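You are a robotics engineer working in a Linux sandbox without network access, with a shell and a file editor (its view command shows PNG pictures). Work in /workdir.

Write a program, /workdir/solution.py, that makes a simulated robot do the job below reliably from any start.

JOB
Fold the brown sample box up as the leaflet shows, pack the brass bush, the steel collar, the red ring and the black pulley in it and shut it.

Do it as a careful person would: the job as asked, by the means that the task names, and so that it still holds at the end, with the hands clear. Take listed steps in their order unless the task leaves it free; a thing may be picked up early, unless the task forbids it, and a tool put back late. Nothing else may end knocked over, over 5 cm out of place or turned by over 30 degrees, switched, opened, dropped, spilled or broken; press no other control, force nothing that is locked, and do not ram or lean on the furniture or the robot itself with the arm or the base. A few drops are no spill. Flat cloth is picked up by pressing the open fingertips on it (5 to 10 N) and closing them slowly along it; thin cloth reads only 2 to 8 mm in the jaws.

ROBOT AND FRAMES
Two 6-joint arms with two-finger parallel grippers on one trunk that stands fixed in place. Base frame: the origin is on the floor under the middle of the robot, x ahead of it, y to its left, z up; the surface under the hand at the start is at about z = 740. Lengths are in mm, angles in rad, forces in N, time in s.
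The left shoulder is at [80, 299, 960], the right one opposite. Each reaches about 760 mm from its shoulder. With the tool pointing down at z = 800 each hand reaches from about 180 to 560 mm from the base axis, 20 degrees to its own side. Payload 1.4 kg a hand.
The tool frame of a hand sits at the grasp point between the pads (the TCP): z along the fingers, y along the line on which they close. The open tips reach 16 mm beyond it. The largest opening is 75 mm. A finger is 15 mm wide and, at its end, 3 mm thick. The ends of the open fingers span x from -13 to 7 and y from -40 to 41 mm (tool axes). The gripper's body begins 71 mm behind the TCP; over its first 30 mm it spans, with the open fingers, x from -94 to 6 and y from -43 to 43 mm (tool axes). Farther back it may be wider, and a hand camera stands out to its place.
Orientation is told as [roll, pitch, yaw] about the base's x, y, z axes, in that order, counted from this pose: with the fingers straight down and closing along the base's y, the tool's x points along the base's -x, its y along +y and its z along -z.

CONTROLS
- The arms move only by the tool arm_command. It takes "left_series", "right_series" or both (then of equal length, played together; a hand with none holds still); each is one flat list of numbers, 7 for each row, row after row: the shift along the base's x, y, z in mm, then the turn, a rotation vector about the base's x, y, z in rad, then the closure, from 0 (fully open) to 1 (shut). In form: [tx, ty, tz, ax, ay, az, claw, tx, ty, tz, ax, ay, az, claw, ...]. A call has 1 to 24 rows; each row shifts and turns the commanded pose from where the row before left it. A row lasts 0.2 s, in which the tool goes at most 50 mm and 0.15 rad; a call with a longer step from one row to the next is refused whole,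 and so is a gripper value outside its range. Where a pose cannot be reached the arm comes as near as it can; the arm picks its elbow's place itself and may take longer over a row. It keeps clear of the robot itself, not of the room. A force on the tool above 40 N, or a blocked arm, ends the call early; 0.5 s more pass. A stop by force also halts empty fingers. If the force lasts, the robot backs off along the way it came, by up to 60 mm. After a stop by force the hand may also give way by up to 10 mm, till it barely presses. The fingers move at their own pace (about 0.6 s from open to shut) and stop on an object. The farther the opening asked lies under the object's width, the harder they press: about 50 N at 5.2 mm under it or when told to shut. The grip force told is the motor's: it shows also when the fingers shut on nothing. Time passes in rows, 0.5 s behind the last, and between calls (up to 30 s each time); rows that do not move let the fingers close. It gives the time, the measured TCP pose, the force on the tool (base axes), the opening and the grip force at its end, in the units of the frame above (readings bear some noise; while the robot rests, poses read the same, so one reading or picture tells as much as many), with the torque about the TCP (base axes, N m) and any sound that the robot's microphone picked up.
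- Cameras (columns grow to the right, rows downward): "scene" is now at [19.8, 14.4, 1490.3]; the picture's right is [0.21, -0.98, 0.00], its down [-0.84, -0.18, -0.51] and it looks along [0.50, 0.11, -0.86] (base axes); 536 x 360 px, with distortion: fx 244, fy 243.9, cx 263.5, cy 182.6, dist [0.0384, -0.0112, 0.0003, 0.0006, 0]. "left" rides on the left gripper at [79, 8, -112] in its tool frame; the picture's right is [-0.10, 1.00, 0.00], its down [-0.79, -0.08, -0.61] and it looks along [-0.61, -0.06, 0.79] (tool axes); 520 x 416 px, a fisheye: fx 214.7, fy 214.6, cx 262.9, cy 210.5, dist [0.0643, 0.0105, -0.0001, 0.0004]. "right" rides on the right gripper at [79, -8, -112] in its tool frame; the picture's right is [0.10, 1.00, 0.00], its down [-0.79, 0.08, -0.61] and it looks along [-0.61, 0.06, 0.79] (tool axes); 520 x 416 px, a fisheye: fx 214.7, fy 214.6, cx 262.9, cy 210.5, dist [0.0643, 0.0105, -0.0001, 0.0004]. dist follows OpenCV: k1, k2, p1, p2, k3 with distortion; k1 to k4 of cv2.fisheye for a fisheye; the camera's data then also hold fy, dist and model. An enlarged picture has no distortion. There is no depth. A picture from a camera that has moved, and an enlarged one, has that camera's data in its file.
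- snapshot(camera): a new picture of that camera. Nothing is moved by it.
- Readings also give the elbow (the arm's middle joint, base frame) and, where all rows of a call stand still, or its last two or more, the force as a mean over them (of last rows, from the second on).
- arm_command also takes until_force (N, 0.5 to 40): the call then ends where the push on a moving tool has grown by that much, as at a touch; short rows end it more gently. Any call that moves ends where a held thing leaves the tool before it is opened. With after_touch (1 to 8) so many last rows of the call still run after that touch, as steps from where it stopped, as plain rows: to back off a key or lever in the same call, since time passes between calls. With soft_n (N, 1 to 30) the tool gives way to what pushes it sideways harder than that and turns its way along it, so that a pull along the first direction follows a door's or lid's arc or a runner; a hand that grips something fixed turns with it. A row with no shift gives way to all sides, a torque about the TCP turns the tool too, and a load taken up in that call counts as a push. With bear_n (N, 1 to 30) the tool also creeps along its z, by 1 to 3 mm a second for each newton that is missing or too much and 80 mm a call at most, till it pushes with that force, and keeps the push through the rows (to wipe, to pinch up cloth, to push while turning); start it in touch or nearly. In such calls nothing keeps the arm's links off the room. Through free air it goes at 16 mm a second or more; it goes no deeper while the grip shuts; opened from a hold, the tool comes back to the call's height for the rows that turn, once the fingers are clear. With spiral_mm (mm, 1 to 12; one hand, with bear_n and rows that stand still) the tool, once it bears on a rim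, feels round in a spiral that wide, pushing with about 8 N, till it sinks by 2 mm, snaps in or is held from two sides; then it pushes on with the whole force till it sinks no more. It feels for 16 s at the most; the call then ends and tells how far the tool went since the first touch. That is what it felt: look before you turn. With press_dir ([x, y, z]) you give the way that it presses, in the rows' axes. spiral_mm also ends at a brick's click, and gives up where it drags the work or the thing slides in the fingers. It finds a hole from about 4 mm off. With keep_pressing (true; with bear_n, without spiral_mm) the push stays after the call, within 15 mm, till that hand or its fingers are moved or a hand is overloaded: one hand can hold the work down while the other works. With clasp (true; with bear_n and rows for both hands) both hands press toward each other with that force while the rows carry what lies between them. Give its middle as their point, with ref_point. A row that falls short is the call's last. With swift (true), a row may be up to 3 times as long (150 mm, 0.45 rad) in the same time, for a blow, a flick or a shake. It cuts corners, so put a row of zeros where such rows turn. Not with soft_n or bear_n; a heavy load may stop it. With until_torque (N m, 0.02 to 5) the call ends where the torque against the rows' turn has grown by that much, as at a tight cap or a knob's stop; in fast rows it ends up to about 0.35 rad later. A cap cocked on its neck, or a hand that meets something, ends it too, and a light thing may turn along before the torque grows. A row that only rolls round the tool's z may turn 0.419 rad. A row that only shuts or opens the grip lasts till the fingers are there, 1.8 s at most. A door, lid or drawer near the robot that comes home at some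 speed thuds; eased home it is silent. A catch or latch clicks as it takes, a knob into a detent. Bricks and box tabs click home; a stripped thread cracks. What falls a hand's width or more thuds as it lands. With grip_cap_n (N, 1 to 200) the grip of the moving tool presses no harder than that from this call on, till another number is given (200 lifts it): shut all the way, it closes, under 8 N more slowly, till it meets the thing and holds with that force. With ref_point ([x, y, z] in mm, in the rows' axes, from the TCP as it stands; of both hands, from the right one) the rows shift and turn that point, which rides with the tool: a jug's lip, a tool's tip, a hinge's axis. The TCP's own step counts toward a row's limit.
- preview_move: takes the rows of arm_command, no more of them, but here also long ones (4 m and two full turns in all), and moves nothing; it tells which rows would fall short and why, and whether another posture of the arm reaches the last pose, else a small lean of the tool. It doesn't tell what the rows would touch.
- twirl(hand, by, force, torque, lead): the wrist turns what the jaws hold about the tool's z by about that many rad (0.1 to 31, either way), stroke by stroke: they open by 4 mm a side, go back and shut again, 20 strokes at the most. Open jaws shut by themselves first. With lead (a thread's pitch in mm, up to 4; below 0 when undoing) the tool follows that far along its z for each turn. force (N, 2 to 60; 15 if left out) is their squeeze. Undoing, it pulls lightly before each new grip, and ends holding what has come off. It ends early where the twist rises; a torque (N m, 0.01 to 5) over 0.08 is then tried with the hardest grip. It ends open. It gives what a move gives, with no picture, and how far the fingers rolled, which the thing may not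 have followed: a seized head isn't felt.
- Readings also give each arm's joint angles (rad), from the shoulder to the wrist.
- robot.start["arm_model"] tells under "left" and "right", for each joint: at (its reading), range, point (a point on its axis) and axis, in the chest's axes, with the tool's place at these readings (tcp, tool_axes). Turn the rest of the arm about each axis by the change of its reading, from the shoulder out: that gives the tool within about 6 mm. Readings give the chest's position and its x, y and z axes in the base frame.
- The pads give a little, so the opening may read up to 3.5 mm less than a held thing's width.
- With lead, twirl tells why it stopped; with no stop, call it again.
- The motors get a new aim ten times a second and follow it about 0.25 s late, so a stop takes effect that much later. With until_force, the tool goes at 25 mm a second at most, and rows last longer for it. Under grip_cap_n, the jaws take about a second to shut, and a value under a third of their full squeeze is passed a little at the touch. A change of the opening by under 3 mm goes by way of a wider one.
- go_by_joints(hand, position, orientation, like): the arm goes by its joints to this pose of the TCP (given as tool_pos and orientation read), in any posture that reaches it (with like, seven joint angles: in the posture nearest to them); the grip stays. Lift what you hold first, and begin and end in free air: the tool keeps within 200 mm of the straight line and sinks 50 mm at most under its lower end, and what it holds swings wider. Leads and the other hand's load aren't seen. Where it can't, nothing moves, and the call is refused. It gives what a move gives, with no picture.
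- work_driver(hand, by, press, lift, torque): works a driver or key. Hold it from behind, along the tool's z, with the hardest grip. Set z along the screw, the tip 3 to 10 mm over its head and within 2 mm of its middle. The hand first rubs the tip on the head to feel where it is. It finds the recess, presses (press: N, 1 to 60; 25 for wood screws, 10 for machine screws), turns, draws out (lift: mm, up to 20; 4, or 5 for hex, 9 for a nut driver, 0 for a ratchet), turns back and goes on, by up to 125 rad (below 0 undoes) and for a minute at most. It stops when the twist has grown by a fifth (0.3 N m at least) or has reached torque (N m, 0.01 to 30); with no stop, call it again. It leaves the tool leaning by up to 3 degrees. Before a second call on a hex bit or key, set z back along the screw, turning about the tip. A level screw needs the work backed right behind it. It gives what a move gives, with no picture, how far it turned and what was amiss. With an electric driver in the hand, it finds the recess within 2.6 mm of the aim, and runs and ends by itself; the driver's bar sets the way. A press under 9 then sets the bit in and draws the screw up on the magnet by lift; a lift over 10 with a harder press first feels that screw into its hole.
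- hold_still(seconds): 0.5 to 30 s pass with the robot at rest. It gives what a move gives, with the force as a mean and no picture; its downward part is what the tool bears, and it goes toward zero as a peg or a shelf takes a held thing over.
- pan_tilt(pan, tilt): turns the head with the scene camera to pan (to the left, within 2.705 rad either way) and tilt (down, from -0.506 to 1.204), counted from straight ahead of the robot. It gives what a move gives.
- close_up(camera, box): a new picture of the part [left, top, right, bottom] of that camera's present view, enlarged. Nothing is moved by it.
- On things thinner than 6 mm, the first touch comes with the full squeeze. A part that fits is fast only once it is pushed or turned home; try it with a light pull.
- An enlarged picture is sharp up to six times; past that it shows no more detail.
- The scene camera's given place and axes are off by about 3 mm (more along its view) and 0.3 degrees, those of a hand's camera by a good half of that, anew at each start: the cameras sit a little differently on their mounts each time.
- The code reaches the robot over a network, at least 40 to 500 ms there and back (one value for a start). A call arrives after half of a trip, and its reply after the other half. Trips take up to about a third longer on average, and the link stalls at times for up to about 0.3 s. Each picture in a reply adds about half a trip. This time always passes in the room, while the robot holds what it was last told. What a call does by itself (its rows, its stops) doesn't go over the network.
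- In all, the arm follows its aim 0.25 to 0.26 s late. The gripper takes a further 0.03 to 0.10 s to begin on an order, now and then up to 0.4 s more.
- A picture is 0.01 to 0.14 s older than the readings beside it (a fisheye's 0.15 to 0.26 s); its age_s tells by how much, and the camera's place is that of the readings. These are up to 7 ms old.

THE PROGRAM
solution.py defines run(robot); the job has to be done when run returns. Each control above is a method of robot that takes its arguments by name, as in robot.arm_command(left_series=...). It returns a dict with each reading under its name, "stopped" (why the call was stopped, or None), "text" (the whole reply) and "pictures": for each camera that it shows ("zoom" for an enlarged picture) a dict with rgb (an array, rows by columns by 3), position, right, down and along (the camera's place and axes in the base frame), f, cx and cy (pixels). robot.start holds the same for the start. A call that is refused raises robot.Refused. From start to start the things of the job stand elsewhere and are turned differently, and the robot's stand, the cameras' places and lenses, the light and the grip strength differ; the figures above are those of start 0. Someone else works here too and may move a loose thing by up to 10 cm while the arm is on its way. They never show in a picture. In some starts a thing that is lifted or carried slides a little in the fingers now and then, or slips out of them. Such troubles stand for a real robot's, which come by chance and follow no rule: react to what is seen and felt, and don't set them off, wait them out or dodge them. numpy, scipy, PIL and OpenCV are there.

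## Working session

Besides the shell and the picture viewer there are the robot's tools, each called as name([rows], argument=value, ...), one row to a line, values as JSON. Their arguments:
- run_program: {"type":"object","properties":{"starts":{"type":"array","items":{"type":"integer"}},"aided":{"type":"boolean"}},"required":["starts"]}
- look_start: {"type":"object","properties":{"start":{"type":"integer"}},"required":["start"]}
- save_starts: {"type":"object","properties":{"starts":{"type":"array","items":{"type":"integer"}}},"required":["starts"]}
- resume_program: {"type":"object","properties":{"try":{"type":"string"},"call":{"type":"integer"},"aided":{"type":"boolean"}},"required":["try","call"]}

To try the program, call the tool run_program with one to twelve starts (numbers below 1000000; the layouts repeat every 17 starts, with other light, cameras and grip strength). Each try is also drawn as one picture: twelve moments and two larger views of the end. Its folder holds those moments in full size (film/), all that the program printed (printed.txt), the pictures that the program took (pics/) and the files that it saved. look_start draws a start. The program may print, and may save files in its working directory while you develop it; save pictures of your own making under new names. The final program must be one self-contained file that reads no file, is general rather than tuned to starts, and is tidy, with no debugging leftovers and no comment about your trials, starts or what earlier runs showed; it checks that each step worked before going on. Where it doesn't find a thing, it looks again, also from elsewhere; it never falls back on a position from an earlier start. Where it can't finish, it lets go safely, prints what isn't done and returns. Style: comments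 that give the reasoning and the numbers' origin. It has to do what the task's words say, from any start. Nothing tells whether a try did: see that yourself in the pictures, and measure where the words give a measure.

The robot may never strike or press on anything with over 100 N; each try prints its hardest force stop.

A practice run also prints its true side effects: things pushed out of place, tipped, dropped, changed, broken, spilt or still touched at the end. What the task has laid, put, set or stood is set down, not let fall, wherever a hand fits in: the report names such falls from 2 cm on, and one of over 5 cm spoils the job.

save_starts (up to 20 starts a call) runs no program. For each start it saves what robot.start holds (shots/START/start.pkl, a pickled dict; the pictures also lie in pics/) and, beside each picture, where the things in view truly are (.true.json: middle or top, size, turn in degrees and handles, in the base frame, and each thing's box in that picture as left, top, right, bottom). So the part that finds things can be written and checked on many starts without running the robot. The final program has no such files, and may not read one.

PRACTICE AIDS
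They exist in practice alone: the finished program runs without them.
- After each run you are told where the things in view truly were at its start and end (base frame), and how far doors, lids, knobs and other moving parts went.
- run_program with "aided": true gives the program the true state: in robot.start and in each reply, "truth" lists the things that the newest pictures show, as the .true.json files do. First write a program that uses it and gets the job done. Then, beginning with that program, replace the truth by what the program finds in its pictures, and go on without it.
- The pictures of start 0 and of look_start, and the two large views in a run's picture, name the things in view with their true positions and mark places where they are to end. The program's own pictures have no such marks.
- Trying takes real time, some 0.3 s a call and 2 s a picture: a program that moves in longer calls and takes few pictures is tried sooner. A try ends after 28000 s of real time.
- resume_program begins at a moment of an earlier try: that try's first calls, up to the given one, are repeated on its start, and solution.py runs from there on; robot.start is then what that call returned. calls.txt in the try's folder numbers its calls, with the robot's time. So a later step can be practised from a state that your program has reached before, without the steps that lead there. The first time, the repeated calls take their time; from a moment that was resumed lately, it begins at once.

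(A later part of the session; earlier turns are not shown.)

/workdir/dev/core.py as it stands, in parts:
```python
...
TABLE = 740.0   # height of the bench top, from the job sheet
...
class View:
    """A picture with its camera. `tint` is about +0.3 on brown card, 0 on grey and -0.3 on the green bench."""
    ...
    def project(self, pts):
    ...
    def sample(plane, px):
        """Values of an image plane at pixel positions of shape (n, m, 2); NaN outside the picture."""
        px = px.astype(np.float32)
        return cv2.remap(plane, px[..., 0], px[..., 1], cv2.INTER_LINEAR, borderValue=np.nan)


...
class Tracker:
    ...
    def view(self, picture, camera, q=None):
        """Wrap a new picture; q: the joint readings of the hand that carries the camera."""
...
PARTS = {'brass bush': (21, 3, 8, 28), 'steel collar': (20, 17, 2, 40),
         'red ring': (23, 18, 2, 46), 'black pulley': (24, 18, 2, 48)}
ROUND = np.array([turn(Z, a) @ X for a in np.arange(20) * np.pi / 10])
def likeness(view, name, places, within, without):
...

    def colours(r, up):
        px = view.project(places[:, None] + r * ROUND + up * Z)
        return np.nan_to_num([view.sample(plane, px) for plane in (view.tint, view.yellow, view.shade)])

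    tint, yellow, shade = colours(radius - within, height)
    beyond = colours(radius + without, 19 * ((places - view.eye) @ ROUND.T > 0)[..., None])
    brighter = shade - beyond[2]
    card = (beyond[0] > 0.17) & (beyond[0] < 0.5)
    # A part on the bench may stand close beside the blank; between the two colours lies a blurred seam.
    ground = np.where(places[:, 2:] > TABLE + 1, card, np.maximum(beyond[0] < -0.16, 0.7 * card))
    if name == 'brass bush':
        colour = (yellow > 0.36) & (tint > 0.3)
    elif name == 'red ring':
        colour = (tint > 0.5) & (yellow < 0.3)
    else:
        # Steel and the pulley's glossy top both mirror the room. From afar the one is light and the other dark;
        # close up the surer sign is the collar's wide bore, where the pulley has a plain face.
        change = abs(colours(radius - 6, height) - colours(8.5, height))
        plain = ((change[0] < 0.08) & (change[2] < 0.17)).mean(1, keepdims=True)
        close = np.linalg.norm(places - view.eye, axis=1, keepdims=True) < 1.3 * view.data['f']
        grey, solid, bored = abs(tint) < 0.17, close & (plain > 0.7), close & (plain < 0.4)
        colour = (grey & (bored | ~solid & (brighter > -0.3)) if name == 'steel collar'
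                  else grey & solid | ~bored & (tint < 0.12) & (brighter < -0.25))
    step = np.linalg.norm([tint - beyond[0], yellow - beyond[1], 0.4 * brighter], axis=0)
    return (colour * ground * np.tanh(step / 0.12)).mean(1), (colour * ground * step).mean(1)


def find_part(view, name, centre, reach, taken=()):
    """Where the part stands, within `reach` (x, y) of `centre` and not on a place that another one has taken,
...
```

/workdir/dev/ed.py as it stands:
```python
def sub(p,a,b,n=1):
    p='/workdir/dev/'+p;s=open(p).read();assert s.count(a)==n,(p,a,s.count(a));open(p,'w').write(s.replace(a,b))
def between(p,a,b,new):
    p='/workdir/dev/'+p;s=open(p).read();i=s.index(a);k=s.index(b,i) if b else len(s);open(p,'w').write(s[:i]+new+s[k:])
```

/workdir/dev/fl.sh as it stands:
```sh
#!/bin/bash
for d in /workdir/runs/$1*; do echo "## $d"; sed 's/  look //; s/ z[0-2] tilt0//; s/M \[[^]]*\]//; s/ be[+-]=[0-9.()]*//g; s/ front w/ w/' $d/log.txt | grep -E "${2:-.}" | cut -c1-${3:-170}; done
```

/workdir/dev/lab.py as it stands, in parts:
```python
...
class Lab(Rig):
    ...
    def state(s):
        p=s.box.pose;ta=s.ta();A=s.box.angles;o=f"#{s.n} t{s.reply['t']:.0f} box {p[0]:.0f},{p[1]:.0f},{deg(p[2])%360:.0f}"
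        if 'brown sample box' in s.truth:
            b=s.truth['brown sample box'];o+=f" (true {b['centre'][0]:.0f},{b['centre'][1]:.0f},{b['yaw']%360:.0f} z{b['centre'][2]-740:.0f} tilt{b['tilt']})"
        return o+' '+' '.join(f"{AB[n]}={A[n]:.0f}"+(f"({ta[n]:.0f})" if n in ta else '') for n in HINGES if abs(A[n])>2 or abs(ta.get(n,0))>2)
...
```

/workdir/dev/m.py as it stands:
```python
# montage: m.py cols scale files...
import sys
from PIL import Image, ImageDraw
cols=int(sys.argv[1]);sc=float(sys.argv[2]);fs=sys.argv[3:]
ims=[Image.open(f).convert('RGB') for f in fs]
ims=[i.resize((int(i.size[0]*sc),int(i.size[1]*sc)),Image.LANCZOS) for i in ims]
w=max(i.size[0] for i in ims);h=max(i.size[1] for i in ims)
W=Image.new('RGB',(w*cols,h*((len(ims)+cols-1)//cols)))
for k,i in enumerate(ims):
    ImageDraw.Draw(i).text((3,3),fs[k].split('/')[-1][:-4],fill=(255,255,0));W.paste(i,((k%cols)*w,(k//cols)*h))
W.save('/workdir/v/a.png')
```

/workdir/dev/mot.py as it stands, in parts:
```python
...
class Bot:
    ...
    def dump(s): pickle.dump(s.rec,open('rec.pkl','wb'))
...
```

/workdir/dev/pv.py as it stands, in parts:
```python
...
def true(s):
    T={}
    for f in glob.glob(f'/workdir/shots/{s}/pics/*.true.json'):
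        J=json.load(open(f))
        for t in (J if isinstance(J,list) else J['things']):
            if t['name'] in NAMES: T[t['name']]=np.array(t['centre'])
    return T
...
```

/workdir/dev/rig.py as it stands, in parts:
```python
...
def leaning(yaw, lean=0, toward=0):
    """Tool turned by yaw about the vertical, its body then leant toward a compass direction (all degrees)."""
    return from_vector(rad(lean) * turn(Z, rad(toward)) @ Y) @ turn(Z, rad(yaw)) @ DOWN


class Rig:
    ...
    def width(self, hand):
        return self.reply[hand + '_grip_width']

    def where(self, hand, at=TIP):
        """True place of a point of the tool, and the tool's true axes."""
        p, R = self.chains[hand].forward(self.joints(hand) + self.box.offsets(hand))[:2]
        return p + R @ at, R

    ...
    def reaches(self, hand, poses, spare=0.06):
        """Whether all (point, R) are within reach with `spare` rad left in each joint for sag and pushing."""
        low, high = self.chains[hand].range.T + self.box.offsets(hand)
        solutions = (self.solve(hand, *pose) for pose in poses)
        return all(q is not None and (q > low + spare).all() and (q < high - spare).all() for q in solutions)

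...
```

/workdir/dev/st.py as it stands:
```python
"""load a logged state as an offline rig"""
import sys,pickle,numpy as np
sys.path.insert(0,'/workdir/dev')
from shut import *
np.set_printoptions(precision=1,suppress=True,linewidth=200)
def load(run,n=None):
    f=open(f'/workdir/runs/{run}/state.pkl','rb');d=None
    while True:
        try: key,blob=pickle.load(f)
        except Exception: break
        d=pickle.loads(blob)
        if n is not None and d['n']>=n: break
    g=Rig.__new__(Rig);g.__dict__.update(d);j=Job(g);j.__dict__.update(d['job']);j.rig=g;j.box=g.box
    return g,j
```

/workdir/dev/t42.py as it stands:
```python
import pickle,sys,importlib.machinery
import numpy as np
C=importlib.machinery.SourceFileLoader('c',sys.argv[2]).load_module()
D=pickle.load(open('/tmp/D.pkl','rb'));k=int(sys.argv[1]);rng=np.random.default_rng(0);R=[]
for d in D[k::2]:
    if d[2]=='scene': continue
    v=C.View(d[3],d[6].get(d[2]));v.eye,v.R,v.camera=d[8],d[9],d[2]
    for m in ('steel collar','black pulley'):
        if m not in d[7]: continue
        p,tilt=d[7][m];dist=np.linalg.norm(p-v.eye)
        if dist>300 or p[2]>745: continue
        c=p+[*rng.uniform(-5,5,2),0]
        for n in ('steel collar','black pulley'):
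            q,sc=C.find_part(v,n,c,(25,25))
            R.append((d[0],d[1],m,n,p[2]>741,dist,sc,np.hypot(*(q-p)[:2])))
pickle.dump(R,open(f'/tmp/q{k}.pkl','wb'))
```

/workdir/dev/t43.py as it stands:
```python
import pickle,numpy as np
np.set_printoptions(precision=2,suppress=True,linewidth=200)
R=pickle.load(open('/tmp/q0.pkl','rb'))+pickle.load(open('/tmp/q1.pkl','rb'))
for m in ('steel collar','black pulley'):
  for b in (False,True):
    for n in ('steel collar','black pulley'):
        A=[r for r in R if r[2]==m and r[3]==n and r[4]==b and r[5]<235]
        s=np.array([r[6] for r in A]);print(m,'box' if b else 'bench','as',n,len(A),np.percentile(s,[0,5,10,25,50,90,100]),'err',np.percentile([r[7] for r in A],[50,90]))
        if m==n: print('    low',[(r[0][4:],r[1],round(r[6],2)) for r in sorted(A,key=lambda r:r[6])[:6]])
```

```bash
cd /workdir; python3 dev/m.py 3 1 runs/085_start111/ov587.png runs/083_start103/ov572.png runs/085_start110/ov578.png runs/083_start107/ov072.png runs/080_start19/ov157.png runs/085_start112/ov040.png; sed -n '/^ *3[0-9] /,/ 4[5-9] /p' runs/085_start112/log.txt | head -30 | cut -c1-170; python3 - <<'E'
import pickle,numpy as np
R=pickle.load(open('/tmp/q0.pkl','rb'))+pickle.load(open('/tmp/q1.pkl','rb'))
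print([(r[0],r[1],r[2],round(float(r[6]),2),round(float(r[7]))) for r in R if r[2]==r[3] and (r[0],r[1]) in (('085_start111',576),('085_start118',9))])
E
```

```text
    32 gripped red ring w44.5 g59 F [-1.6 -0.5  1. ] M [-0.1 -0.1  0.3] 
    36 set -5.1 red ring w44.5 g59 F [-0.5  0.3  3.8] M [-0.3 -0.2  0.1] 
  !! 40 red ring right 1.00
    40 part red ring right [ 424.5 -404.7   -0. ] err [-15.5  -7.7] true z (9.0, 0)
  !! 42 brass bush left 1.00
    42 part brass bush left [602.1 376.8   0. ] err [ 0.1 -3.2] true z (10.0, 0)
    45 ground 2.5 brass bush w66.0 g0 F [-6.4 -1.4  9.1] M [-0.2  0.4  0.2] 
[('085_start111', 576, 'steel collar', 0.96, 10), ('085_start118', 9, 'black pulley', 0.48, 2)]
```

View /workdir/v/a.png

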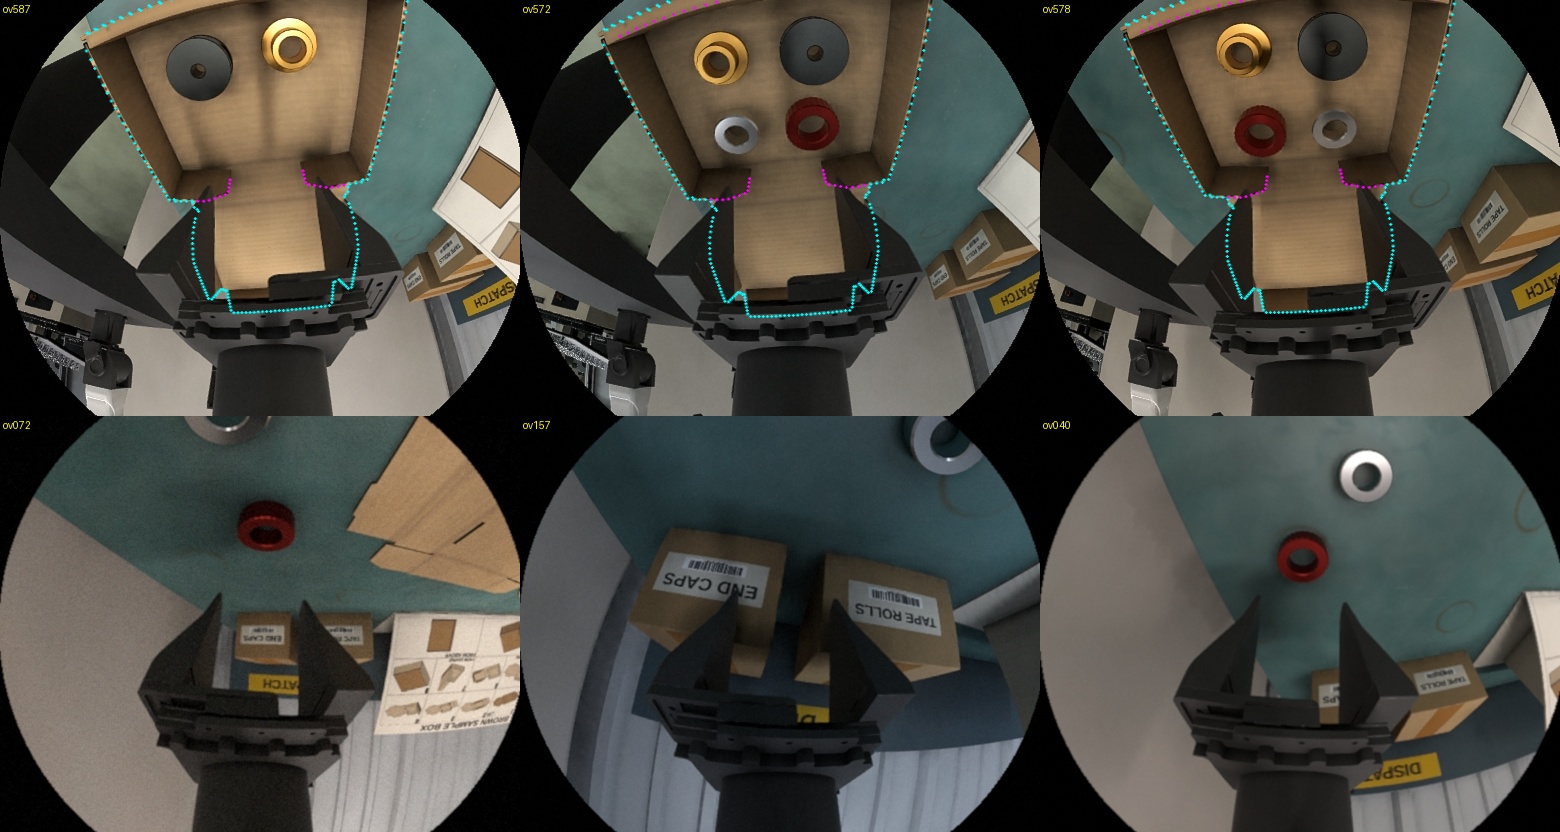

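```bash
cd /workdir/dev; python3 - <<'E'
import pickle
from core import *
np.set_printoptions(precision=2,suppress=True,linewidth=200)
D=pickle.load(open('/tmp/D.pkl','rb'))
for d in D:
  if (d[0],d[1]) in (('085_start118',9),('085_start111',587)):
    v=View(d[3],d[6].get(d[2]));v.eye,v.R,v.camera=d[8],d[9],d[2];print(v.cast,View(d[3]).cast)
    p,sc=find_part(v,'black pulley',d[7]['black pulley'][0],(30,30));print(p,sc)
    for r in (8.5,18,31):
        px=v.project(p[None,None]+r*ROUND+18*Z)
        for pl in (v.tint,v.shade): print(r,v.sample(pl,px)[0])
E
```

```text
[0.03 0.03] [0.03 0.03]
[351.36  35.   743.  ] 0.998509082198143
8.5 [-0.02 -0.02 -0.02 -0.02 -0.03 -0.03 -0.03 -0.01 -0.02 -0.02 -0.02 -0.02 -0.04 -0.02  0.    0.01 -0.01 -0.01 -0.02 -0.02]
8.5 [5.47 5.49 5.52 5.56 5.56 5.55 5.53 5.48 5.46 5.44 5.42 5.39 5.34 5.26 5.17 5.08 5.13 5.27 5.34 5.4 ]
18 [-0.03 -0.03 -0.02 -0.02 -0.02 -0.02 -0.03 -0.03 -0.03 -0.03 -0.03 -0.03 -0.03 -0.02 -0.02 -0.04 -0.02 -0.02 -0.02 -0.02]
18 [5.52 5.61 5.69 5.72 5.72 5.68 5.63 5.58 5.56 5.49 5.44 5.38 5.27 5.12 5.04 5.02 4.93 5.04 5.16 5.35]
31 [0.31 0.3  0.3  0.29 0.3  0.3  0.3  0.28 0.3  0.3  0.3  0.31 0.29 0.31 0.32 0.32 0.32 0.32 0.31 0.31]
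31 [5.89 5.86 5.8  5.73 5.5  5.41 5.45 5.65 5.78 5.84 5.9  5.93 5.95 5.89 5.89 5.96 5.99 5.91 5.86 5.89]
[0.02 0.02] [0.01 0.02]
[230.43 272.09 740.  ] 0.3949061959981918
8.5 [-0.03 -0.04 -0.03 -0.04 -0.03 -0.04 -0.03 -0.03 -0.04 -0.03 -0.03 -0.04 -0.03 -0.03 -0.03 -0.03 -0.04 -0.03 -0.04 -0.04]
8.5 [5.56 5.54 5.53 5.56 5.53 5.57 5.57 5.56 5.58 5.58 5.59 5.58 5.56 5.54 5.54 5.52 5.58 5.57 5.57 5.57]
18 [-0.04 -0.02 -0.03 -0.05 -0.04 -0.04 -0.03 -0.03 -0.03 -0.04 -0.04 -0.04 -0.03 -0.04 -0.02 -0.05 -0.04 -0.04 -0.05 -0.03]
18 [5.51 5.51 5.49 5.49 5.54 5.57 5.57 5.58 5.57 5.57 5.57 5.57 5.57 5.55 5.45 5.38 5.34 5.4  5.43 5.48]
31 [-0.21 -0.18 -0.21 -0.2  -0.19 -0.17 -0.13 -0.18 -0.14 -0.15 -0.15 -0.13 -0.13 -0.14 -0.16 -0.16 -0.15 -0.16 -0.18 -0.23]
31 [5.39 5.53 5.61 5.64 5.57 5.62 5.72 5.59 5.66 5.64 5.61 5.67 5.67 5.67 5.6  5.53 5.55 5.51 5.39 5.31]
```

```bash
cd /workdir/dev; python3 - <<'E'
from ed import *
sub('core.py','''    card = (beyond[0] > 0.17) & (beyond[0] < 0.5)
    # A part on the bench may stand close beside the blank; between the two colours lies a blurred seam.
    ground = np.where(places[:, 2:] > TABLE + 1, card, np.maximum(beyond[0] < -0.16, 0.7 * card))
''','''    # Glare may wash the bench's green out; close up, where little else can mimic a part, less of it will do.
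    close = np.linalg.norm(places - view.eye, axis=1, keepdims=True) < 1.3 * view.data['f']
    card, bench = (beyond[0] > 0.17) & (beyond[0] < 0.5), beyond[0] < np.where(close, -0.11, -0.16)
    # A part on the bench may stand close beside the blank; between the two colours lies a blurred seam.
    ground = np.where(places[:, 2:] > TABLE + 1, card, np.maximum(bench, 0.7 * card))
''')
sub('core.py','''(change[2] < 0.17)).mean(1, keepdims=True)
        close = np.linalg.norm(places - view.eye, axis=1, keepdims=True) < 1.3 * view.data['f']
        grey, solid, bored = abs(tint) < 0.17, close & (plain > 0.7), close & (plain < 0.4)
        colour = (grey & (bored | ~solid & (brighter > -0.3)) if name == 'steel collar'
                  else grey & solid | ~bored & (tint < 0.12) & (brighter < -0.25))
''','''(change[2] < 0.2)).mean(1, keepdims=True)
        solid, bored = close & (plain > 0.6), close & (plain < 0.4)
        colour = ((abs(tint) < 0.17) & (bored | ~solid & (brighter > -0.3)) if name == 'steel collar'
                  else (tint < 0.12) & (solid & (tint > -0.1) | ~bored & (brighter < -0.25)))
''')
sub('core.py',"np.tanh(step / 0.12)","np.tanh(step / np.where(close, 0.07, 0.12))")
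E
python3 t42.py 0 core.py & python3 t42.py 1 core.py; wait; python3 t43.py; python3 - <<'E'
import pickle,numpy as np
R=pickle.load(open('/tmp/q0.pkl','rb'))+pickle.load(open('/tmp/q1.pkl','rb'))
print([(r[0],r[1],r[2],round(float(r[6]),2),round(float(r[7]))) for r in R if r[2]==r[3] and (r[0],r[1]) in (('085_start111',576),('085_start118',9))])
E
cat > t44.py <<'E'
"""false positives over all part views (wide search)"""
import pickle,sys
from core import *
D=pickle.load(open('/tmp/D.pkl','rb'));k=int(sys.argv[1]);R=[]
for d in [d for d in D if d[2]!='scene'][k::6]:
    v=View(d[3],d[6].get(d[2]));v.eye,v.R,v.camera=d[8],d[9],d[2]
    c=v.eye+v.R[:,2]*120;c[2]=740
    for n in PARTS:
        for z in (0,3):
            q,sc=find_part(v,n,c+z*Z,(130,130))
            near=[(np.hypot(*(q-p)[:2]),m) for m,(p,t) in d[7].items()]
            R.append((d[0],d[1],n,z,sc,min(near) if near else (999,''),q))
pickle.dump(R,open(f'/tmp/f{k}.pkl','wb'))
E
time (python3 t44.py 0 & python3 t44.py 1; wait); python3 - <<'E'
import pickle,numpy as np
R=pickle.load(open('/tmp/f0.pkl','rb'))+pickle.load(open('/tmp/f1.pkl','rb'))
for n in sorted({r[2] for r in R}):
  for z in (0,3):
    F=sorted([(round(float(r[4]),2),r[0][4:],r[1],round(float(r[5][0])),r[5][1][:5]) for r in R if r[2]==n and r[3]==z and not(r[5][1]==n and r[5][0]<45)],reverse=True)
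    print(n,z,F[:5])
E
```

```text
steel collar bench as steel collar 138 [0.   0.86 0.89 1.   1.   1.   1.  ] err [ 6.99 18.73]
    low [('start107', 58, np.float64(0.0)), ('start107', 56, np.float64(0.0)), ('start107', 72, np.float64(0.3)), ('start19', 157, np.float64(0.45)), ('start19', 155, np.float64(0.5)), ('start19', 175, np.float64(0.65))]
steel collar bench as black pulley 138 [0.   0.3  0.3  0.34 0.39 0.49 0.69] err [24.63 33.77]
steel collar box as steel collar 35 [0.9 1.  1.  1.  1.  1.  1. ] err [ 6.22 12.73]
    low [('start25', 969, np.float64(0.9)), ('start104', 574, np.float64(1.0)), ('start106', 575, np.float64(1.0)), ('start110', 578, np.float64(1.0)), ('start114', 620, np.float64(1.0)), ('start114', 609, np.float64(1.0))]
steel collar box as black pulley 35 [0.15 0.15 0.15 0.2  0.2  0.25 0.25] err [22.17 30.43]
black pulley bench as steel collar 190 [0.   0.   0.   0.1  0.19 0.44 0.65] err [21.81 35.28]
black pulley bench as black pulley 190 [0.   0.   0.   0.61 1.   1.   1.  ] err [11.41 34.91]
    low [('start24', 99, np.float64(0.0)), ('start24', 114, np.float64(0.0)), ('start29', 110, np.float64(0.0)), ('start100', 56, np.float64(0.0)), ('start100', 69, np.float64(0.0)), ('start107', 38, np.float64(0.0))]
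black pulley box as steel collar 36 [0.1  0.14 0.17 0.3  0.35 0.57 0.7 ] err [12.79 21.72]
black pulley box as black pulley 36 [0.9 1.  1.  1.  1.  1.  1. ] err [ 7.63 12.47]
    low [('start102', 542, np.float64(0.9)), ('start103', 572, np.float64(1.0)), ('start29', 639, np.float64(1.0)), ('start114', 620, np.float64(1.0)), ('start114', 609, np.float64(1.0)), ('start114', 564, np.float64(1.0))]
[('085_start111', 576, 'steel collar', 1.0, 9), ('085_start118', 9, 'black pulley', 0.95, 3)]
black pulley 0 [(1.0, 'start108', 512, 58, 'black'), (0.74, 'start28', 78, 21, 'steel'), (0.72, 'start29', 649, 137, 'red r'), (0.71, 'start25', 673, 118, 'brass'), (0.7, 'start25', 102, 120, 'steel')]
black pulley 3 [(0.65, 'start19', 155, 125, 'steel'), (0.6, 'start29', 110, 101, 'brass'), (0.6, 'start19', 157, 159, 'steel'), (0.6, 'start118', 41, 146, 'black'), (0.6, 'start114', 67, 97, 'brass')]
brass bush 0 [(0.71, 'start113', 577, 82, 'red r'), (0.56, 'start111', 591, 101, 'black'), (0.37, 'start113', 515, 140, 'steel'), (0.33, 'start29', 636, 385, 'black'), (0.33, 'start114', 617, 390, 'black')]
brass bush 3 [(0.92, 'start111', 591, 102, 'black'), (0.5, 'start113', 515, 132, 'steel'), (0.45, 'start19', 155, 205, 'steel'), (0.45, 'start107', 574, 130, 'steel'), (0.38, 'start117', 161, 49, 'brass')]
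red ring 0 [(0.07, 'start117', 115, 40, 'brass'), (0.05, 'start24', 169, 14, 'brass'), (0.05, 'start24', 79, 14, 'brass'), (0.05, 'start21', 101, 13, 'brass'), (0.05, 'start117', 161, 13, 'brass')]
red ring 3 [(0.15, 'start28', 76, 45, 'red r'), (0.1, 'start31', 12, 48, 'red r'), (0.1, 'start29', 606, 48, 'red r'), (0.1, 'start29', 108, 47, 'red r'), (0.1, 'start17', 4, 46, 'red r')]
steel collar 0 [(0.7, 'start24', 114, 120, 'brass'), (0.7, 'start24', 54, 123, 'brass'), (0.69, 'start24', 174, 124, 'brass'), (0.69, 'start24', 169, 122, 'brass'), (0.69, 'start24', 139, 125, 'brass')]
steel collar 3 [(0.7, 'start115', 514, 5, 'black'), (0.64, 'start110', 554, 7, 'black'), (0.6, 'start24', 174, 101, 'brass'), (0.6, 'start19', 157, 159, 'steel'), (0.6, 'start114', 67, 100, 'brass')]
real	0m33.993s
user	1m3.209s
sys	0m1.339s
```

```bash
cd /workdir; grep -vE '^  !! [0-9]+ (brass|steel|red|black)' runs/085_start117/log.txt | sed 's/  look //; s/ z[0-2] tilt0//; s/M \[[^]]*\]//' | cut -c1-190 | head -90
```

```text
  !! 0 == sides
scene 0.96 239 d0 #2 t6 box 485,174,185 (true 485,173,185) 
    2 part brass bush scene [678.5 448.5  -0. ] err [-2.5  1.5] true z (10.0, 0)
    2 part steel collar scene [ 644.1 -300.8    0. ] err [1.1 1.2] true z (8.0, 0)
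    2 part red ring scene [ 453.2 -225.6    0. ] err [-4.8  3.4] true z (9.0, 0)
left 1.00 252 d0 #3 t6 box 489,172,185 (true 485,173,185) 
    3 part brass bush left [687.6 449.3   0. ] err [6.6 2.3] true z (10.0, 0)
    3 part black pulley left [583.4 473.6   0. ] err [-8.6 -6.4] true z (9.0, 0)
right 0.99 200 d0 #4 t6 box 488,171,185 (true 485,173,185) 
    6 part red ring right [ 452.8 -233.8    0. ] err [-5.2 -4.8] true z (9.0, 0)
    9 ground -2.5 red ring w70.0 g0 F [-0.8  0.7  4. ]  
    11 gripped red ring w44.8 g60 F [-0.7  0.2  0.5]  
   > 12 stopped in row 9 (right hand): the held thing left the tool; the commanded pose is now the measured one
  !! 13 stopped in row 9 (right hand): the held thing left the tool; the commanded pose is now the measured one
scene 0.96 238 d0 #15 t25 box 488,171,185 (true 485,173,185) 
    15 part red ring scene [ 377.6 -338.9    0. ] err [-3.4  0.1] true z (9.0, 0)
left 1.00 252 d0 #16 t25 box 488,171,185 (true 485,173,185) 
right 0.99 194 d0 #17 t25 box 488,171,185 (true 485,173,185) 
    17 part red ring right [ 379.5 -340.9    0. ] err [-1.5 -1.9] true z (9.0, 0)
    19 part black pulley left [599.2 483.6   0. ] err [7.2 3.6] true z (9.0, 0)
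    21 part black pulley left [600.4 485.9   0. ] err [8.4 5.9] true z (9.0, 0)
    24 ground 14.8 black pulley w71.9 g0 F [-3.1 -1.7  7.2]  
    27 gripped black pulley w46.4 g60 F [ 0.5  0.5 -0.2]  
   > 28 stopped in row 12 (left hand): the held thing left the tool; the commanded pose is now the measured one
  !! 29 stopped in row 12 (left hand): the held thing left the tool; the commanded pose is now the measured one
scene 0.96 238 d0 #31 t50 box 488,171,185 (true 485,173,185) 
left 0.99 253 d0 #32 t50 box 488,170,185 (true 485,173,185) 
    32 part black pulley left [415.8 381.5   0. ] err [-4.2 -4.5] true z (9.0, 0)
    34 part black pulley left [425.9 386.8   0. ] err [5.9 0.8] true z (9.0, 0)
    37 ground 11.5 black pulley w71.9 g0 F [-0.9  0.4 11.4]  
    40 gripped black pulley w46.6 g60 F [ 0.5 -0.1  0.1]  
    44 set 8.9 black pulley w46.6 g59 F [-3.2 -1.7 11.5]  
    48 part black pulley left [391.9 419.   -0. ] err [ 4.9 -1. ] true z (9.0, 0)
    50 part steel collar right [ 635.4 -309.5    0. ] err [-7.6 -7.5] true z (8.0, 0)
    53 ground -0.8 steel collar w63.6 g0 F [-2.8  0.5  7.8]  
    56 gripped steel collar w38.8 g60 F [-0.1 -0.1  1.8]  
    60 set 0.9 steel collar w38.8 g60 F [-1.7  0.7  5.9]  
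    64 part steel collar right [ 415.4 -419.1   -0. ] err [-8.6 -6.1] true z (8.0, 0)
    66 part brass bush left [756.7 492.2  -0. ] err [33.7 13.2] true z (10.0, 0)
  !! 66 the brass bush is out of reach
scene 0.96 240 d0 #70 t109 box 488,170,185 (true 484,173,185) 
    70 part brass bush scene [725.2 476.   -0. ] err [ 2.2 -3. ] true z (10.0, 0)
left 0.99 253 d0 #71 t109 box 488,170,185 (true 484,173,185) 
    71 part brass bush left [731.1 477.5   0. ] err [ 8.1 -1.5] true z (10.0, 0)
    73 part brass bush left [759.  495.4   0. ] err [36.  16.4] true z (10.0, 0)
  !! 73 the brass bush is out of reach
scene 0.96 247 d0 #76 t122 box 488,170,185 (true 484,173,185) 
    76 part brass bush scene [725.  475.8  -0. ] err [ 2.  -3.2] true z (10.0, 0)
left 0.99 252 d0 #77 t122 box 488,170,185 (true 484,173,185) 
    77 part brass bush left [729.  474.8   0. ] err [ 6.  -4.2] true z (10.0, 0)
    79 part brass bush left [755. 494.   0.] err [32. 15.] true z (10.0, 0)
  !! 79 the brass bush is out of reach
  !! 79 TROUBLE the left hand does not reach [734. 476. 820.] @ sides:173 stand_up:167 bring:154 clear_bench:229 recover:214 aim:89
scene 0.96 246 d0 #85 t139 box 487,170,185 (true 484,173,185) 
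left 0.99 202 d0 #86 t139 box 488,170,185 (true 484,173,185) 
right 0.99 188 d0 #87 t139 box 488,170,185 (true 484,173,185) 
  !! 87 == sides
scene 0.96 240 d0 #89 t144 box 488,170,185 (true 484,173,185) 
    89 part brass bush scene [726.2 474.7  -0. ] err [ 3.2 -4.3] true z (10.0, 0)
    89 part red ring scene [ 377.4 -339.6    0. ] err [-3.6 -0.6] true z (9.0, 0)
left 1.00 251 d0 #90 t144 box 488,169,185 (true 484,173,185) 
    90 part black pulley left [383.9 412.2   0. ] err [-3.1 -7.8] true z (9.0, 0)
right 1.00 191 d0 #91 t144 box 488,169,185 (true 484,173,185) 
    91 part steel collar right [ 421.6 -415.4   -0. ] err [-2.4 -2.4] true z (8.0, 0)
    91 part red ring right [ 378.9 -341.8    0. ] err [-2.1 -2.8] true z (9.0, 0)
    93 part brass bush left [762.5 494.8  -0. ] err [39.5 15.8] true z (10.0, 0)
  !! 93 the brass bush is out of reach
scene 0.96 240 d0 #96 t158 box 488,169,185 (true 484,173,185) 
    96 part brass bush scene [726.6 474.5  -0. ] err [ 3.6 -4.5] true z (10.0, 0)
    98 part brass bush left [759.4 493.1   0. ] err [36.4 14.1] true z (10.0, 0)
  !! 98 the brass bush is out of reach
scene 0.96 246 d0 #101 t171 box 488,169,185 (true 484,173,185) 
    101 part brass bush scene [726.4 474.3  -0. ] err [ 3.4 -4.7] true z (10.0, 0)
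    103 part brass bush left [760.4 493.2  -0. ] err [37.4 14.2] true z (10.0, 0)
  !! 103 the brass bush is out of reach
scene 0.96 247 d0 #106 t184 box 488,169,185 (true 484,173,185) 
    106 part brass bush scene [726.4 474.2  -0. ] err [ 3.4 -4.8] true z (10.0, 0)
    108 part brass bush left [760.5 494.1  -0. ] err [37.5 15.1] true z (10.0, 0)
  !! 108 the brass bush is out of reach
scene 0.96 244 d0 #111 t196 box 488,169,185 (true 484,173,185) 
    111 part brass bush scene [726.4 474.1  -0. ] err [ 3.4 -4.9] true z (10.0, 0)
left 1.00 252 d0 #112 t196 box 488,169,185 (true 484,173,185) 
right 1.00 193 d0 #113 t196 box 488,169,185 (true 484,173,185) 
    115 part brass bush left [754.1 492.1  -0. ] err [31.1 13.1] true z (10.0, 0)
  !! 115 the brass bush is out of reach
scene 0.96 244 d0 #118 t210 box 488,169,185 (true 484,173,185) 
    118 part brass bush scene [726.6 474.1  -0. ] err [ 3.6 -4.9] true z (10.0, 0)
left 0.99 252 d0 #119 t210 box 488,169,185 (true 484,173,185) 
right 1.00 194 d0 #120 t210 box 488,169,185 (true 484,173,185) 
    122 part brass bush left [736.7 485.9  -0. ] err [13.7  6.9] true z (10.0, 0)
```

```bash
cd /workdir; ls runs/085_start117 | grep -vE '^(ov|view)'; cat runs/085_start117/printed.txt | head; sed -n '9,14p;26,30p' runs/085_start117/calls.txt | cut -c1-400; for d in runs/08[035]_start*; do grep -B1 -A0 'left the tool' $d/log.txt | grep -A1 gripped | sed "s|^|$d |" | cut -c1-170; done; grep -c gripped runs/08[035]_start*/log.txt | tr '\n' ' '
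```

```text
calls.txt
film
film.png
log.txt
pics
printed.txt
solution.py
state.pkl
9 16.4 s arm_command
10 17.4 s arm_command
11 18.9 s arm_command
12 21.9 s arm_command
13 22.7 s arm_command
14 25.3 s arm_command
26 41.3 s arm_command
27 43.0 s arm_command
28 46.2 s arm_command
29 47.0 s arm_command
30 49.8 s arm_command
runs/080_start32     26 gripped red ring w44.8 g60 F [-0.7 -1.2  0.4] M [-0.4  0.   0.1] 
runs/080_start32    > 27 stopped in row 8 (right hand): the held thing left the tool; the commanded pose is now the measured one
runs/083_start106     478 gripped brass bush w26.7 g55 F [ 0.8 -0.2 -0.4] M [0.  0.1 0.3] 
runs/083_start106    > 479 stopped in row 8 (left hand): the held thing left the tool; the commanded pose is now the measured one
runs/083_start106 --
runs/083_start106     490 gripped brass bush w26.7 g54 F [-1.2 -0.5 -0.9] M [ 0.   0.4 -0.2] 
runs/083_start106    > 491 stopped in row 7 (left hand): the held thing left the tool; the commanded pose is now the measured one
runs/085_start113     485 gripped steel collar w38.9 g55 F [ 1.   0.4 -0.2] M [0.  0.3 0.3] 
runs/085_start113    > 486 stopped in row 7 (right hand): the held thing left the tool; the commanded pose is now the measured one
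runs/085_start117     11 gripped red ring w44.8 g60 F [-0.7  0.2  0.5] M [-0.3 -0.1  0.1] 
runs/085_start117    > 12 stopped in row 9 (right hand): the held thing left the tool; the commanded pose is now the measured one
runs/085_start117 --
runs/085_start117     27 gripped black pulley w46.4 g60 F [ 0.5  0.5 -0.2] M [0.6 0.2 0.2] 
runs/085_start117    > 28 stopped in row 12 (left hand): the held thing left the tool; the commanded pose is now the measured one
runs/080_start17/log.txt:1 runs/080_start19/log.txt:3 runs/080_start20/log.txt:3 runs/080_start21/log.txt:3 runs/080_start22/log.txt:1 runs/080_start23/log.txt:0 runs/080_start24/log.txt:1 runs/080_start25/log.txt:7 runs/080_start28/log.txt:3 runs/080_start29/log.txt:8 runs/080_start31/log.txt:0 runs/080_start32/log.txt:2 runs/083_start100/log.txt:5 runs/083_start101/log.txt:0 runs/083_start102/log.txt:6 runs/083_start103/log.txt:7 runs/083_start104/log.txt:7 runs/083_start105/log.txt:3 runs/083_start106/log.txt:9 runs/083_start107/log.txt:8 runs/085_start108/log.txt:8 runs/085_start109/log.txt:8 runs/085_start110/log.txt:7 runs/085_start111/log.txt:4 runs/085_start112/log.txt:3 runs/085_start113/log.txt:8 runs/085_start114/log.txt:8 runs/085_start115/log.txt:7 runs/085_start116/log.txt:3 runs/085_start117/log.txt:4 runs/085_start118/log.txt:0 runs/085_start122/log.txt:3 
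```

```bash
cd /workdir; python3 dev/m.py 3 1 runs/085_start117/ov002.png runs/085_start117/ov021.png runs/085_start117/ov066.png runs/085_start117/ov070.png runs/085_start117/ov034.png runs/085_start117/ov122.png
```

```text
(no output)
```

View /workdir/v/a.png

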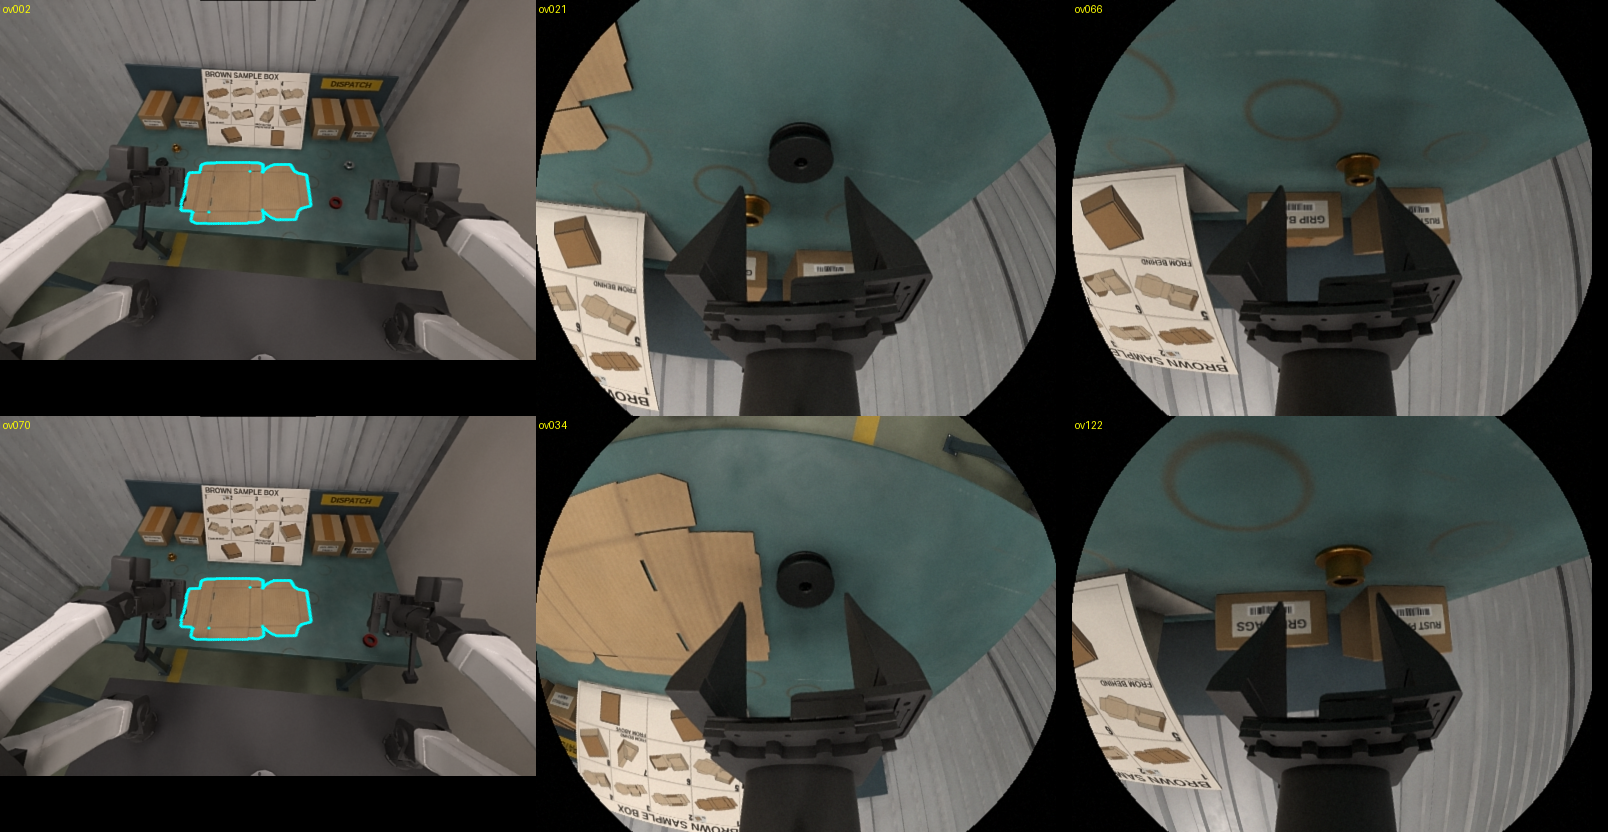

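```bash
cd /workdir/dev; cat > t45.py <<'E'
import sys,pickle
from shut import *
np.set_printoptions(precision=0,suppress=True,linewidth=200)
run,h,lo,hi=sys.argv[1],sys.argv[2],int(sys.argv[3]),int(sys.argv[4])
f=open(f'/workdir/runs/{run}/state.pkl','rb')
while True:
    try: key,blob=pickle.load(f)
    except Exception: break
    d=pickle.loads(blob)
    if lo<=d['n']<=hi:
        g=Rig.__new__(Rig);g.__dict__.update(d);p,R=g.where(h)
        print(d['n'],'t%.1f'%g.reply['t'],p-TABLE*Z,'lean %.0f'%deg(np.arccos(-R[2,2])),'w',g.width(h),'cmd',round(g.opening[h]),'g',g.reply[h+'_grip_force'],'F',g.reply[h+'_force'],g.reply['stopped'])
E
python3 t45.py 085_start117 right 10 14; python3 t45.py 085_start117 left 22 48;  python3 t45.py 083_start106 left 477 494; python3 t45.py 085_start113 right 484 489
```

```text
10 t17.4 [ 455. -234.   -0.] lean 10 w 70.0 cmd 70 g 0.2 F [-0.6, -1.4, 0.3] None
11 t18.9 [ 456. -234.   -0.] lean 10 w 44.8 cmd 0 g 60.2 F [-0.7, 0.2, 0.5] None
12 t21.9 [ 383. -345.   44.] lean 10 w 0.0 cmd 0 g 45.9 F [-0.4, 0.3, -0.6] stopped in row 9 (right hand): the held thing left the tool; the commanded pose is now the measured one
13 t22.7 [ 383. -345.   44.] lean 10 w 0.0 cmd 0 g 46.1 F [0.3, -0.5, -0.7] None
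14 t25.3 [ 342. -302.  179.] lean 40 w 74.7 cmd 75 g 0.0 F [0.6, -1.2, -0.1] None
22 t35.5 [599. 486.  24.] lean 19 w 72.0 cmd 72 g 0.1 F [-4.4, -1.6, 0.5] None
23 t36.5 [600. 487.  17.] lean 20 w 72.0 cmd 72 g 0.1 F [-1.7, -0.3, 0.4] None
24 t38.6 [599. 487.  15.] lean 20 w 71.9 cmd 72 g 0.1 F [-3.1, -1.7, 7.2] None
25 t40.0 [596. 485.  18.] lean 21 w 72.0 cmd 72 g 0.1 F [5.1, 1.8, 0.7] None
26 t41.3 [589. 483.  18.] lean 19 w 72.0 cmd 72 g 0.0 F [-5.3, -1.6, 0.8] None
27 t43.0 [588. 483.  17.] lean 19 w 46.4 cmd 0 g 59.8 F [0.5, 0.5, -0.2] None
28 t46.2 [383. 421.  47.] lean 20 w 0.0 cmd 0 g 46.5 F [0.2, 0.5, -0.2] stopped in row 12 (left hand): the held thing left the tool; the commanded pose is now the measured one
29 t47.0 [383. 421.  47.] lean 20 w 0.0 cmd 0 g 45.8 F [1.2, 0.4, 1.1] None
30 t49.8 [341. 299. 178.] lean 40 w 75.0 cmd 75 g 0.0 F [-0.3, 0.5, -0.2] None
31 t49.8 [341. 299. 178.] lean 40 w 75.0 cmd 75 g 0.0 F [-0.3, 0.5, -0.2] None
32 t49.8 [340. 299. 179.] lean 40 w 75.0 cmd 75 g 0.0 F [-0.3, 0.5, -0.2] None
33 t54.0 [417. 380.  53.] lean 10 w 72.0 cmd 72 g 0.1 F [-0.6, 0.2, 0.4] None
34 t54.0 [418. 380.  51.] lean 10 w 72.0 cmd 72 g 0.1 F [-0.6, 0.2, 0.4] None
35 t55.6 [423. 387.  25.] lean 9 w 72.0 cmd 72 g 0.0 F [-0.5, -0.2, 0.6] None
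36 t56.6 [428. 388.  13.] lean 10 w 72.0 cmd 72 g 0.0 F [2.4, 0.2, 1.4] None
37 t58.2 [428. 388.  12.] lean 10 w 71.9 cmd 72 g 0.0 F [-0.9, 0.4, 11.4] None
38 t59.4 [426. 387.  13.] lean 10 w 72.0 cmd 72 g 0.0 F [1.1, 0.2, -1.0] None
39 t60.4 [419. 386.  13.] lean 10 w 72.0 cmd 72 g 0.1 F [0.5, 0.9, -0.1] None
40 t61.9 [418. 386.  13.] lean 10 w 46.6 cmd 0 g 60.3 F [0.5, -0.1, 0.1] None
41 t64.0 [382. 419.  48.] lean 10 w 46.6 cmd 0 g 60.2 F [0.3, 0.1, -0.7] None
42 t65.2 [380. 420.  30.] lean 10 w 46.6 cmd 0 g 59.8 F [-0.9, -1.1, -0.9] None
43 t66.3 [383. 421.  13.] lean 10 w 46.6 cmd 0 g 59.1 F [0.5, -0.3, 0.2] None
44 t68.0 [382. 421.  11.] lean 10 w 46.6 cmd 0 g 59.4 F [-3.2, -1.7, 11.5] None
45 t69.5 [384. 422.   9.] lean 11 w 58.6 cmd 59 g 0.0 F [-0.8, 0.0, 3.7] None
46 t71.2 [381. 420.  68.] lean 10 w 58.6 cmd 59 g 0.1 F [0.3, -0.1, -0.2] None
47 t72.3 [381. 420.  68.] lean 10 w 58.6 cmd 59 g 0.1 F [0.7, -0.1, -0.8] None
48 t72.3 [381. 420.  68.] lean 10 w 58.6 cmd 59 g 0.1 F [0.7, -0.1, -0.8] None
477 t842.1 [346. 425.  10.] lean 10 w 65.7 cmd 66 g 0.1 F [0.1, -0.3, 0.3] None
478 t843.4 [346. 425.  11.] lean 11 w 26.7 cmd 0 g 55.0 F [0.8, -0.2, -0.4] None
479 t845.5 [384. 344.  87.] lean 10 w 0.0 cmd 0 g 41.7 F [0.0, 0.5, 0.0] stopped in row 8 (left hand): the held thing left the tool; the commanded pose is now the measured one
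480 t846.3 [384. 344.  87.] lean 10 w 0.0 cmd 0 g 42.5 F [0.3, -0.2, 0.1] None
481 t849.0 [341. 299. 182.] lean 41 w 74.9 cmd 75 g 0.1 F [-0.3, -0.4, 0.5] None
482 t849.0 [341. 299. 182.] lean 41 w 74.9 cmd 75 g 0.1 F [-0.3, -0.4, 0.5] None
483 t852.6 [351. 399.  54.] lean 11 w 66.0 cmd 66 g 0.0 F [0.3, -0.3, 0.6] None
484 t852.6 [351. 399.  54.] lean 11 w 66.0 cmd 66 g 0.0 F [0.3, -0.3, 0.6] None
485 t854.5 [348. 401.  28.] lean 10 w 66.0 cmd 66 g 0.0 F [-0.3, -1.2, 0.7] None
486 t855.8 [348. 403.  12.] lean 10 w 66.0 cmd 66 g 0.0 F [0.1, -0.2, -0.6] None
487 t857.4 [344. 402.   0.] lean 9 w 66.0 cmd 66 g 0.0 F [-0.3, -0.9, 6.7] None
488 t858.5 [343. 401.   2.] lean 9 w 66.0 cmd 66 g 0.0 F [0.6, -0.5, -0.4] None
489 t859.6 [351. 405.  10.] lean 11 w 66.0 cmd 66 g 0.1 F [0.4, 0.3, -0.2] None
490 t860.8 [351. 404.  11.] lean 11 w 26.7 cmd 0 g 54.5 F [-1.2, -0.5, -0.9] None
491 t862.8 [380. 338.  87.] lean 10 w 0.0 cmd 0 g 37.2 F [0.3, 0.7, -0.7] stopped in row 7 (left hand): the held thing left the tool; the commanded pose is now the measured one
492 t863.7 [380. 338.  86.] lean 10 w 0.0 cmd 0 g 37.3 F [0.4, 0.6, -0.4] None
493 t866.2 [341. 302. 182.] lean 40 w 74.9 cmd 75 g 0.1 F [0.8, 0.9, 0.2] None
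494 t866.2 [341. 302. 182.] lean 40 w 74.9 cmd 75 g 0.1 F [0.8, 0.9, 0.2] None
484 t813.0 [ 278. -392.    4.] lean 10 w 64.4 cmd 64 g 0.0 F [-0.3, -0.8, -1.4] None
485 t814.5 [ 279. -393.    4.] lean 10 w 38.9 cmd 0 g 54.9 F [1.0, 0.4, -0.2] None
486 t816.5 [ 325. -359.   92.] lean 9 w 0.0 cmd 0 g 42.5 F [1.2, -0.3, 0.5] stopped in row 7 (right hand): the held thing left the tool; the commanded pose is now the measured one
487 t817.3 [ 324. -359.   91.] lean 9 w 0.0 cmd 0 g 42.9 F [0.2, 0.1, -0.2] None
488 t820.2 [ 341. -299.  183.] lean 40 w 75.0 cmd 75 g 0.1 F [0.4, -0.7, 0.2] None
489 t820.2 [ 341. -299.  183.] lean 40 w 75.0 cmd 75 g 0.1 F [0.4, -0.7, 0.2] None
```

```bash
cd /workdir/dev; python3 - <<'E'
from pv import *
from st import load
g,j=load('085_start117',66)
for s in range(17):
    T=true(s);print(s,[(n[:5],int(p[0]),int(p[1]),int(np.hypot(p[0]-60,abs(p[1])-300))) for n,p in T.items()])
g.box.x[23:]=0
for lean in (10,20,30,40,48,52,56):
  o=[]
  for spare,zs in ((0.06,(0,60)),(0.02,(0,40)),(0.0,(0,))):
    r=400
    while g.reaches('left',[(np.array([60+r*np.cos(.25),300+r*np.sin(.25),740+z]),leaning(deg(.25),lean,180+deg(.25))) for z in zs],spare): r+=3
    o.append(r)
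  print(lean,o)
E
grep -vE '^  !! [0-9]+ (brass|steel|red|black)' ../runs/085_start117/log.txt | sed 's/  look //; s/ z[0-2] tilt0//; s/M \[[^]]*\]//' | cut -c1-190 | sed -n '91,110p'
```

```text
0 [('brass', 308, 502, 319), ('steel', 524, -161, 484), ('red r', 423, -233, 369), ('black', 324, 431, 294)]
1 [('brass', 466, 335, 407), ('steel', 650, -270, 590), ('red r', 504, -323, 444), ('black', 615, 423, 568)]
2 [('brass', 294, 462, 284), ('steel', 545, -202, 494), ('red r', 296, -292, 236), ('black', 521, 478, 494)]
3 [('brass', 469, 348, 411), ('steel', 480, -337, 421), ('red r', 454, -105, 439), ('black', 241, 292, 181)]
4 [('brass', 537, 473, 507), ('steel', 467, -186, 422), ('red r', 365, -230, 312), ('black', 430, 438, 394)]
5 [('brass', 575, 259, 516), ('steel', 345, -394, 300), ('red r', 648, -283, 588), ('black', 490, 239, 434)]
6 [('brass', 430, 256, 372), ('steel', 669, -344, 610), ('red r', 498, -455, 464), ('black', 582, 360, 525)]
7 [('brass', 635, 208, 582), ('steel', 315, -366, 263), ('red r', 278, -453, 266), ('black', 450, 275, 390)]
8 [('brass', 292, 491, 300), ('steel', 443, -172, 403), ('red r', 325, -188, 287), ('black', 549, 380, 495)]
9 [('brass', 498, 405, 450), ('steel', 605, -277, 545), ('red r', 363, -305, 303), ('black', 575, 349, 517)]
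10 [('brass', 602, 380, 547), ('steel', 348, -210, 301), ('red r', 425, -268, 366), ('black', 412, 460, 386)]
11 [('brass', 475, 361, 419), ('steel', 533, -351, 475), ('red r', 325, -337, 267), ('black', 552, 215, 499)]
12 [('steel', 492, -300, 432), ('red r', 340, -250, 284), ('black', 354, 354, 298)]
13 [('brass', 571, 396, 519), ('steel', 401, -210, 352), ('red r', 431, -289, 371), ('black', 316, 464, 304)]
14 [('brass', 537, 364, 481), ('steel', 529, -229, 474), ('red r', 476, -354, 419), ('black', 382, 372, 329)]
15 [('brass', 681, 447, 638), ('steel', 643, -302, 583), ('red r', 458, -229, 404), ('black', 592, 480, 561)]
16 [('brass', 426, 267, 367), ('steel', 414, -435, 378), ('red r', 373, -348, 316), ('black', 232, 271, 174)]
10 [532, 535, 538]
20 [577, 580, 583]
30 [622, 625, 628]
40 [667, 667, 670]
48 [697, 700, 700]
52 [712, 712, 712]
56 [724, 724, 724]
  !! 122 the brass bush is out of reach
  !! 122 TROUBLE the left hand does not reach [729. 476. 820.] @ sides:173 stand_up:167 bring:154 clear_bench:229 recover:214 aim:89
scene 0.96 247 d0 #128 t228 box 488,170,185 (true 484,173,185) 
left 0.99 196 d0 #129 t228 box 488,170,185 (true 484,173,185) 
right 0.99 189 d0 #130 t228 box 488,169,185 (true 484,173,185) 
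  !! 130 == sides
scene 0.96 243 d0 #132 t232 box 488,169,185 (true 484,173,185) 
    132 part brass bush scene [727.3 473.5  -0. ] err [ 4.3 -5.5] true z (10.0, 0)
    132 part red ring scene [ 377. -340.    0.] err [-4. -1.] true z (9.0, 0)
left 1.00 249 d0 #133 t232 box 489,169,185 (true 484,173,185) 
    133 part black pulley left [383.  411.1   0. ] err [-4.  -8.9] true z (9.0, 0)
right 1.00 192 d0 #134 t232 box 489,169,185 (true 484,173,185) 
    134 part steel collar right [ 421.3 -415.8   -0. ] err [-2.7 -2.8] true z (8.0, 0)
    134 part red ring right [ 378.5 -342.    -0. ] err [-2.5 -3. ] true z (9.0, 0)
    136 part brass bush left [756.1 491.3   0. ] err [33.1 12.3] true z (10.0, 0)
  !! 136 the brass bush is out of reach
scene 0.96 246 d0 #139 t247 box 489,169,185 (true 484,173,185) 
    139 part brass bush scene [727.6 472.5  -0. ] err [ 4.6 -6.5] true z (10.0, 0)
left 0.99 250 d0 #140 t247 box 489,169,185 (true 484,173,185) 
right 0.99 192 d0 #141 t247 box 489,169,185 (true 484,173,185) 
```

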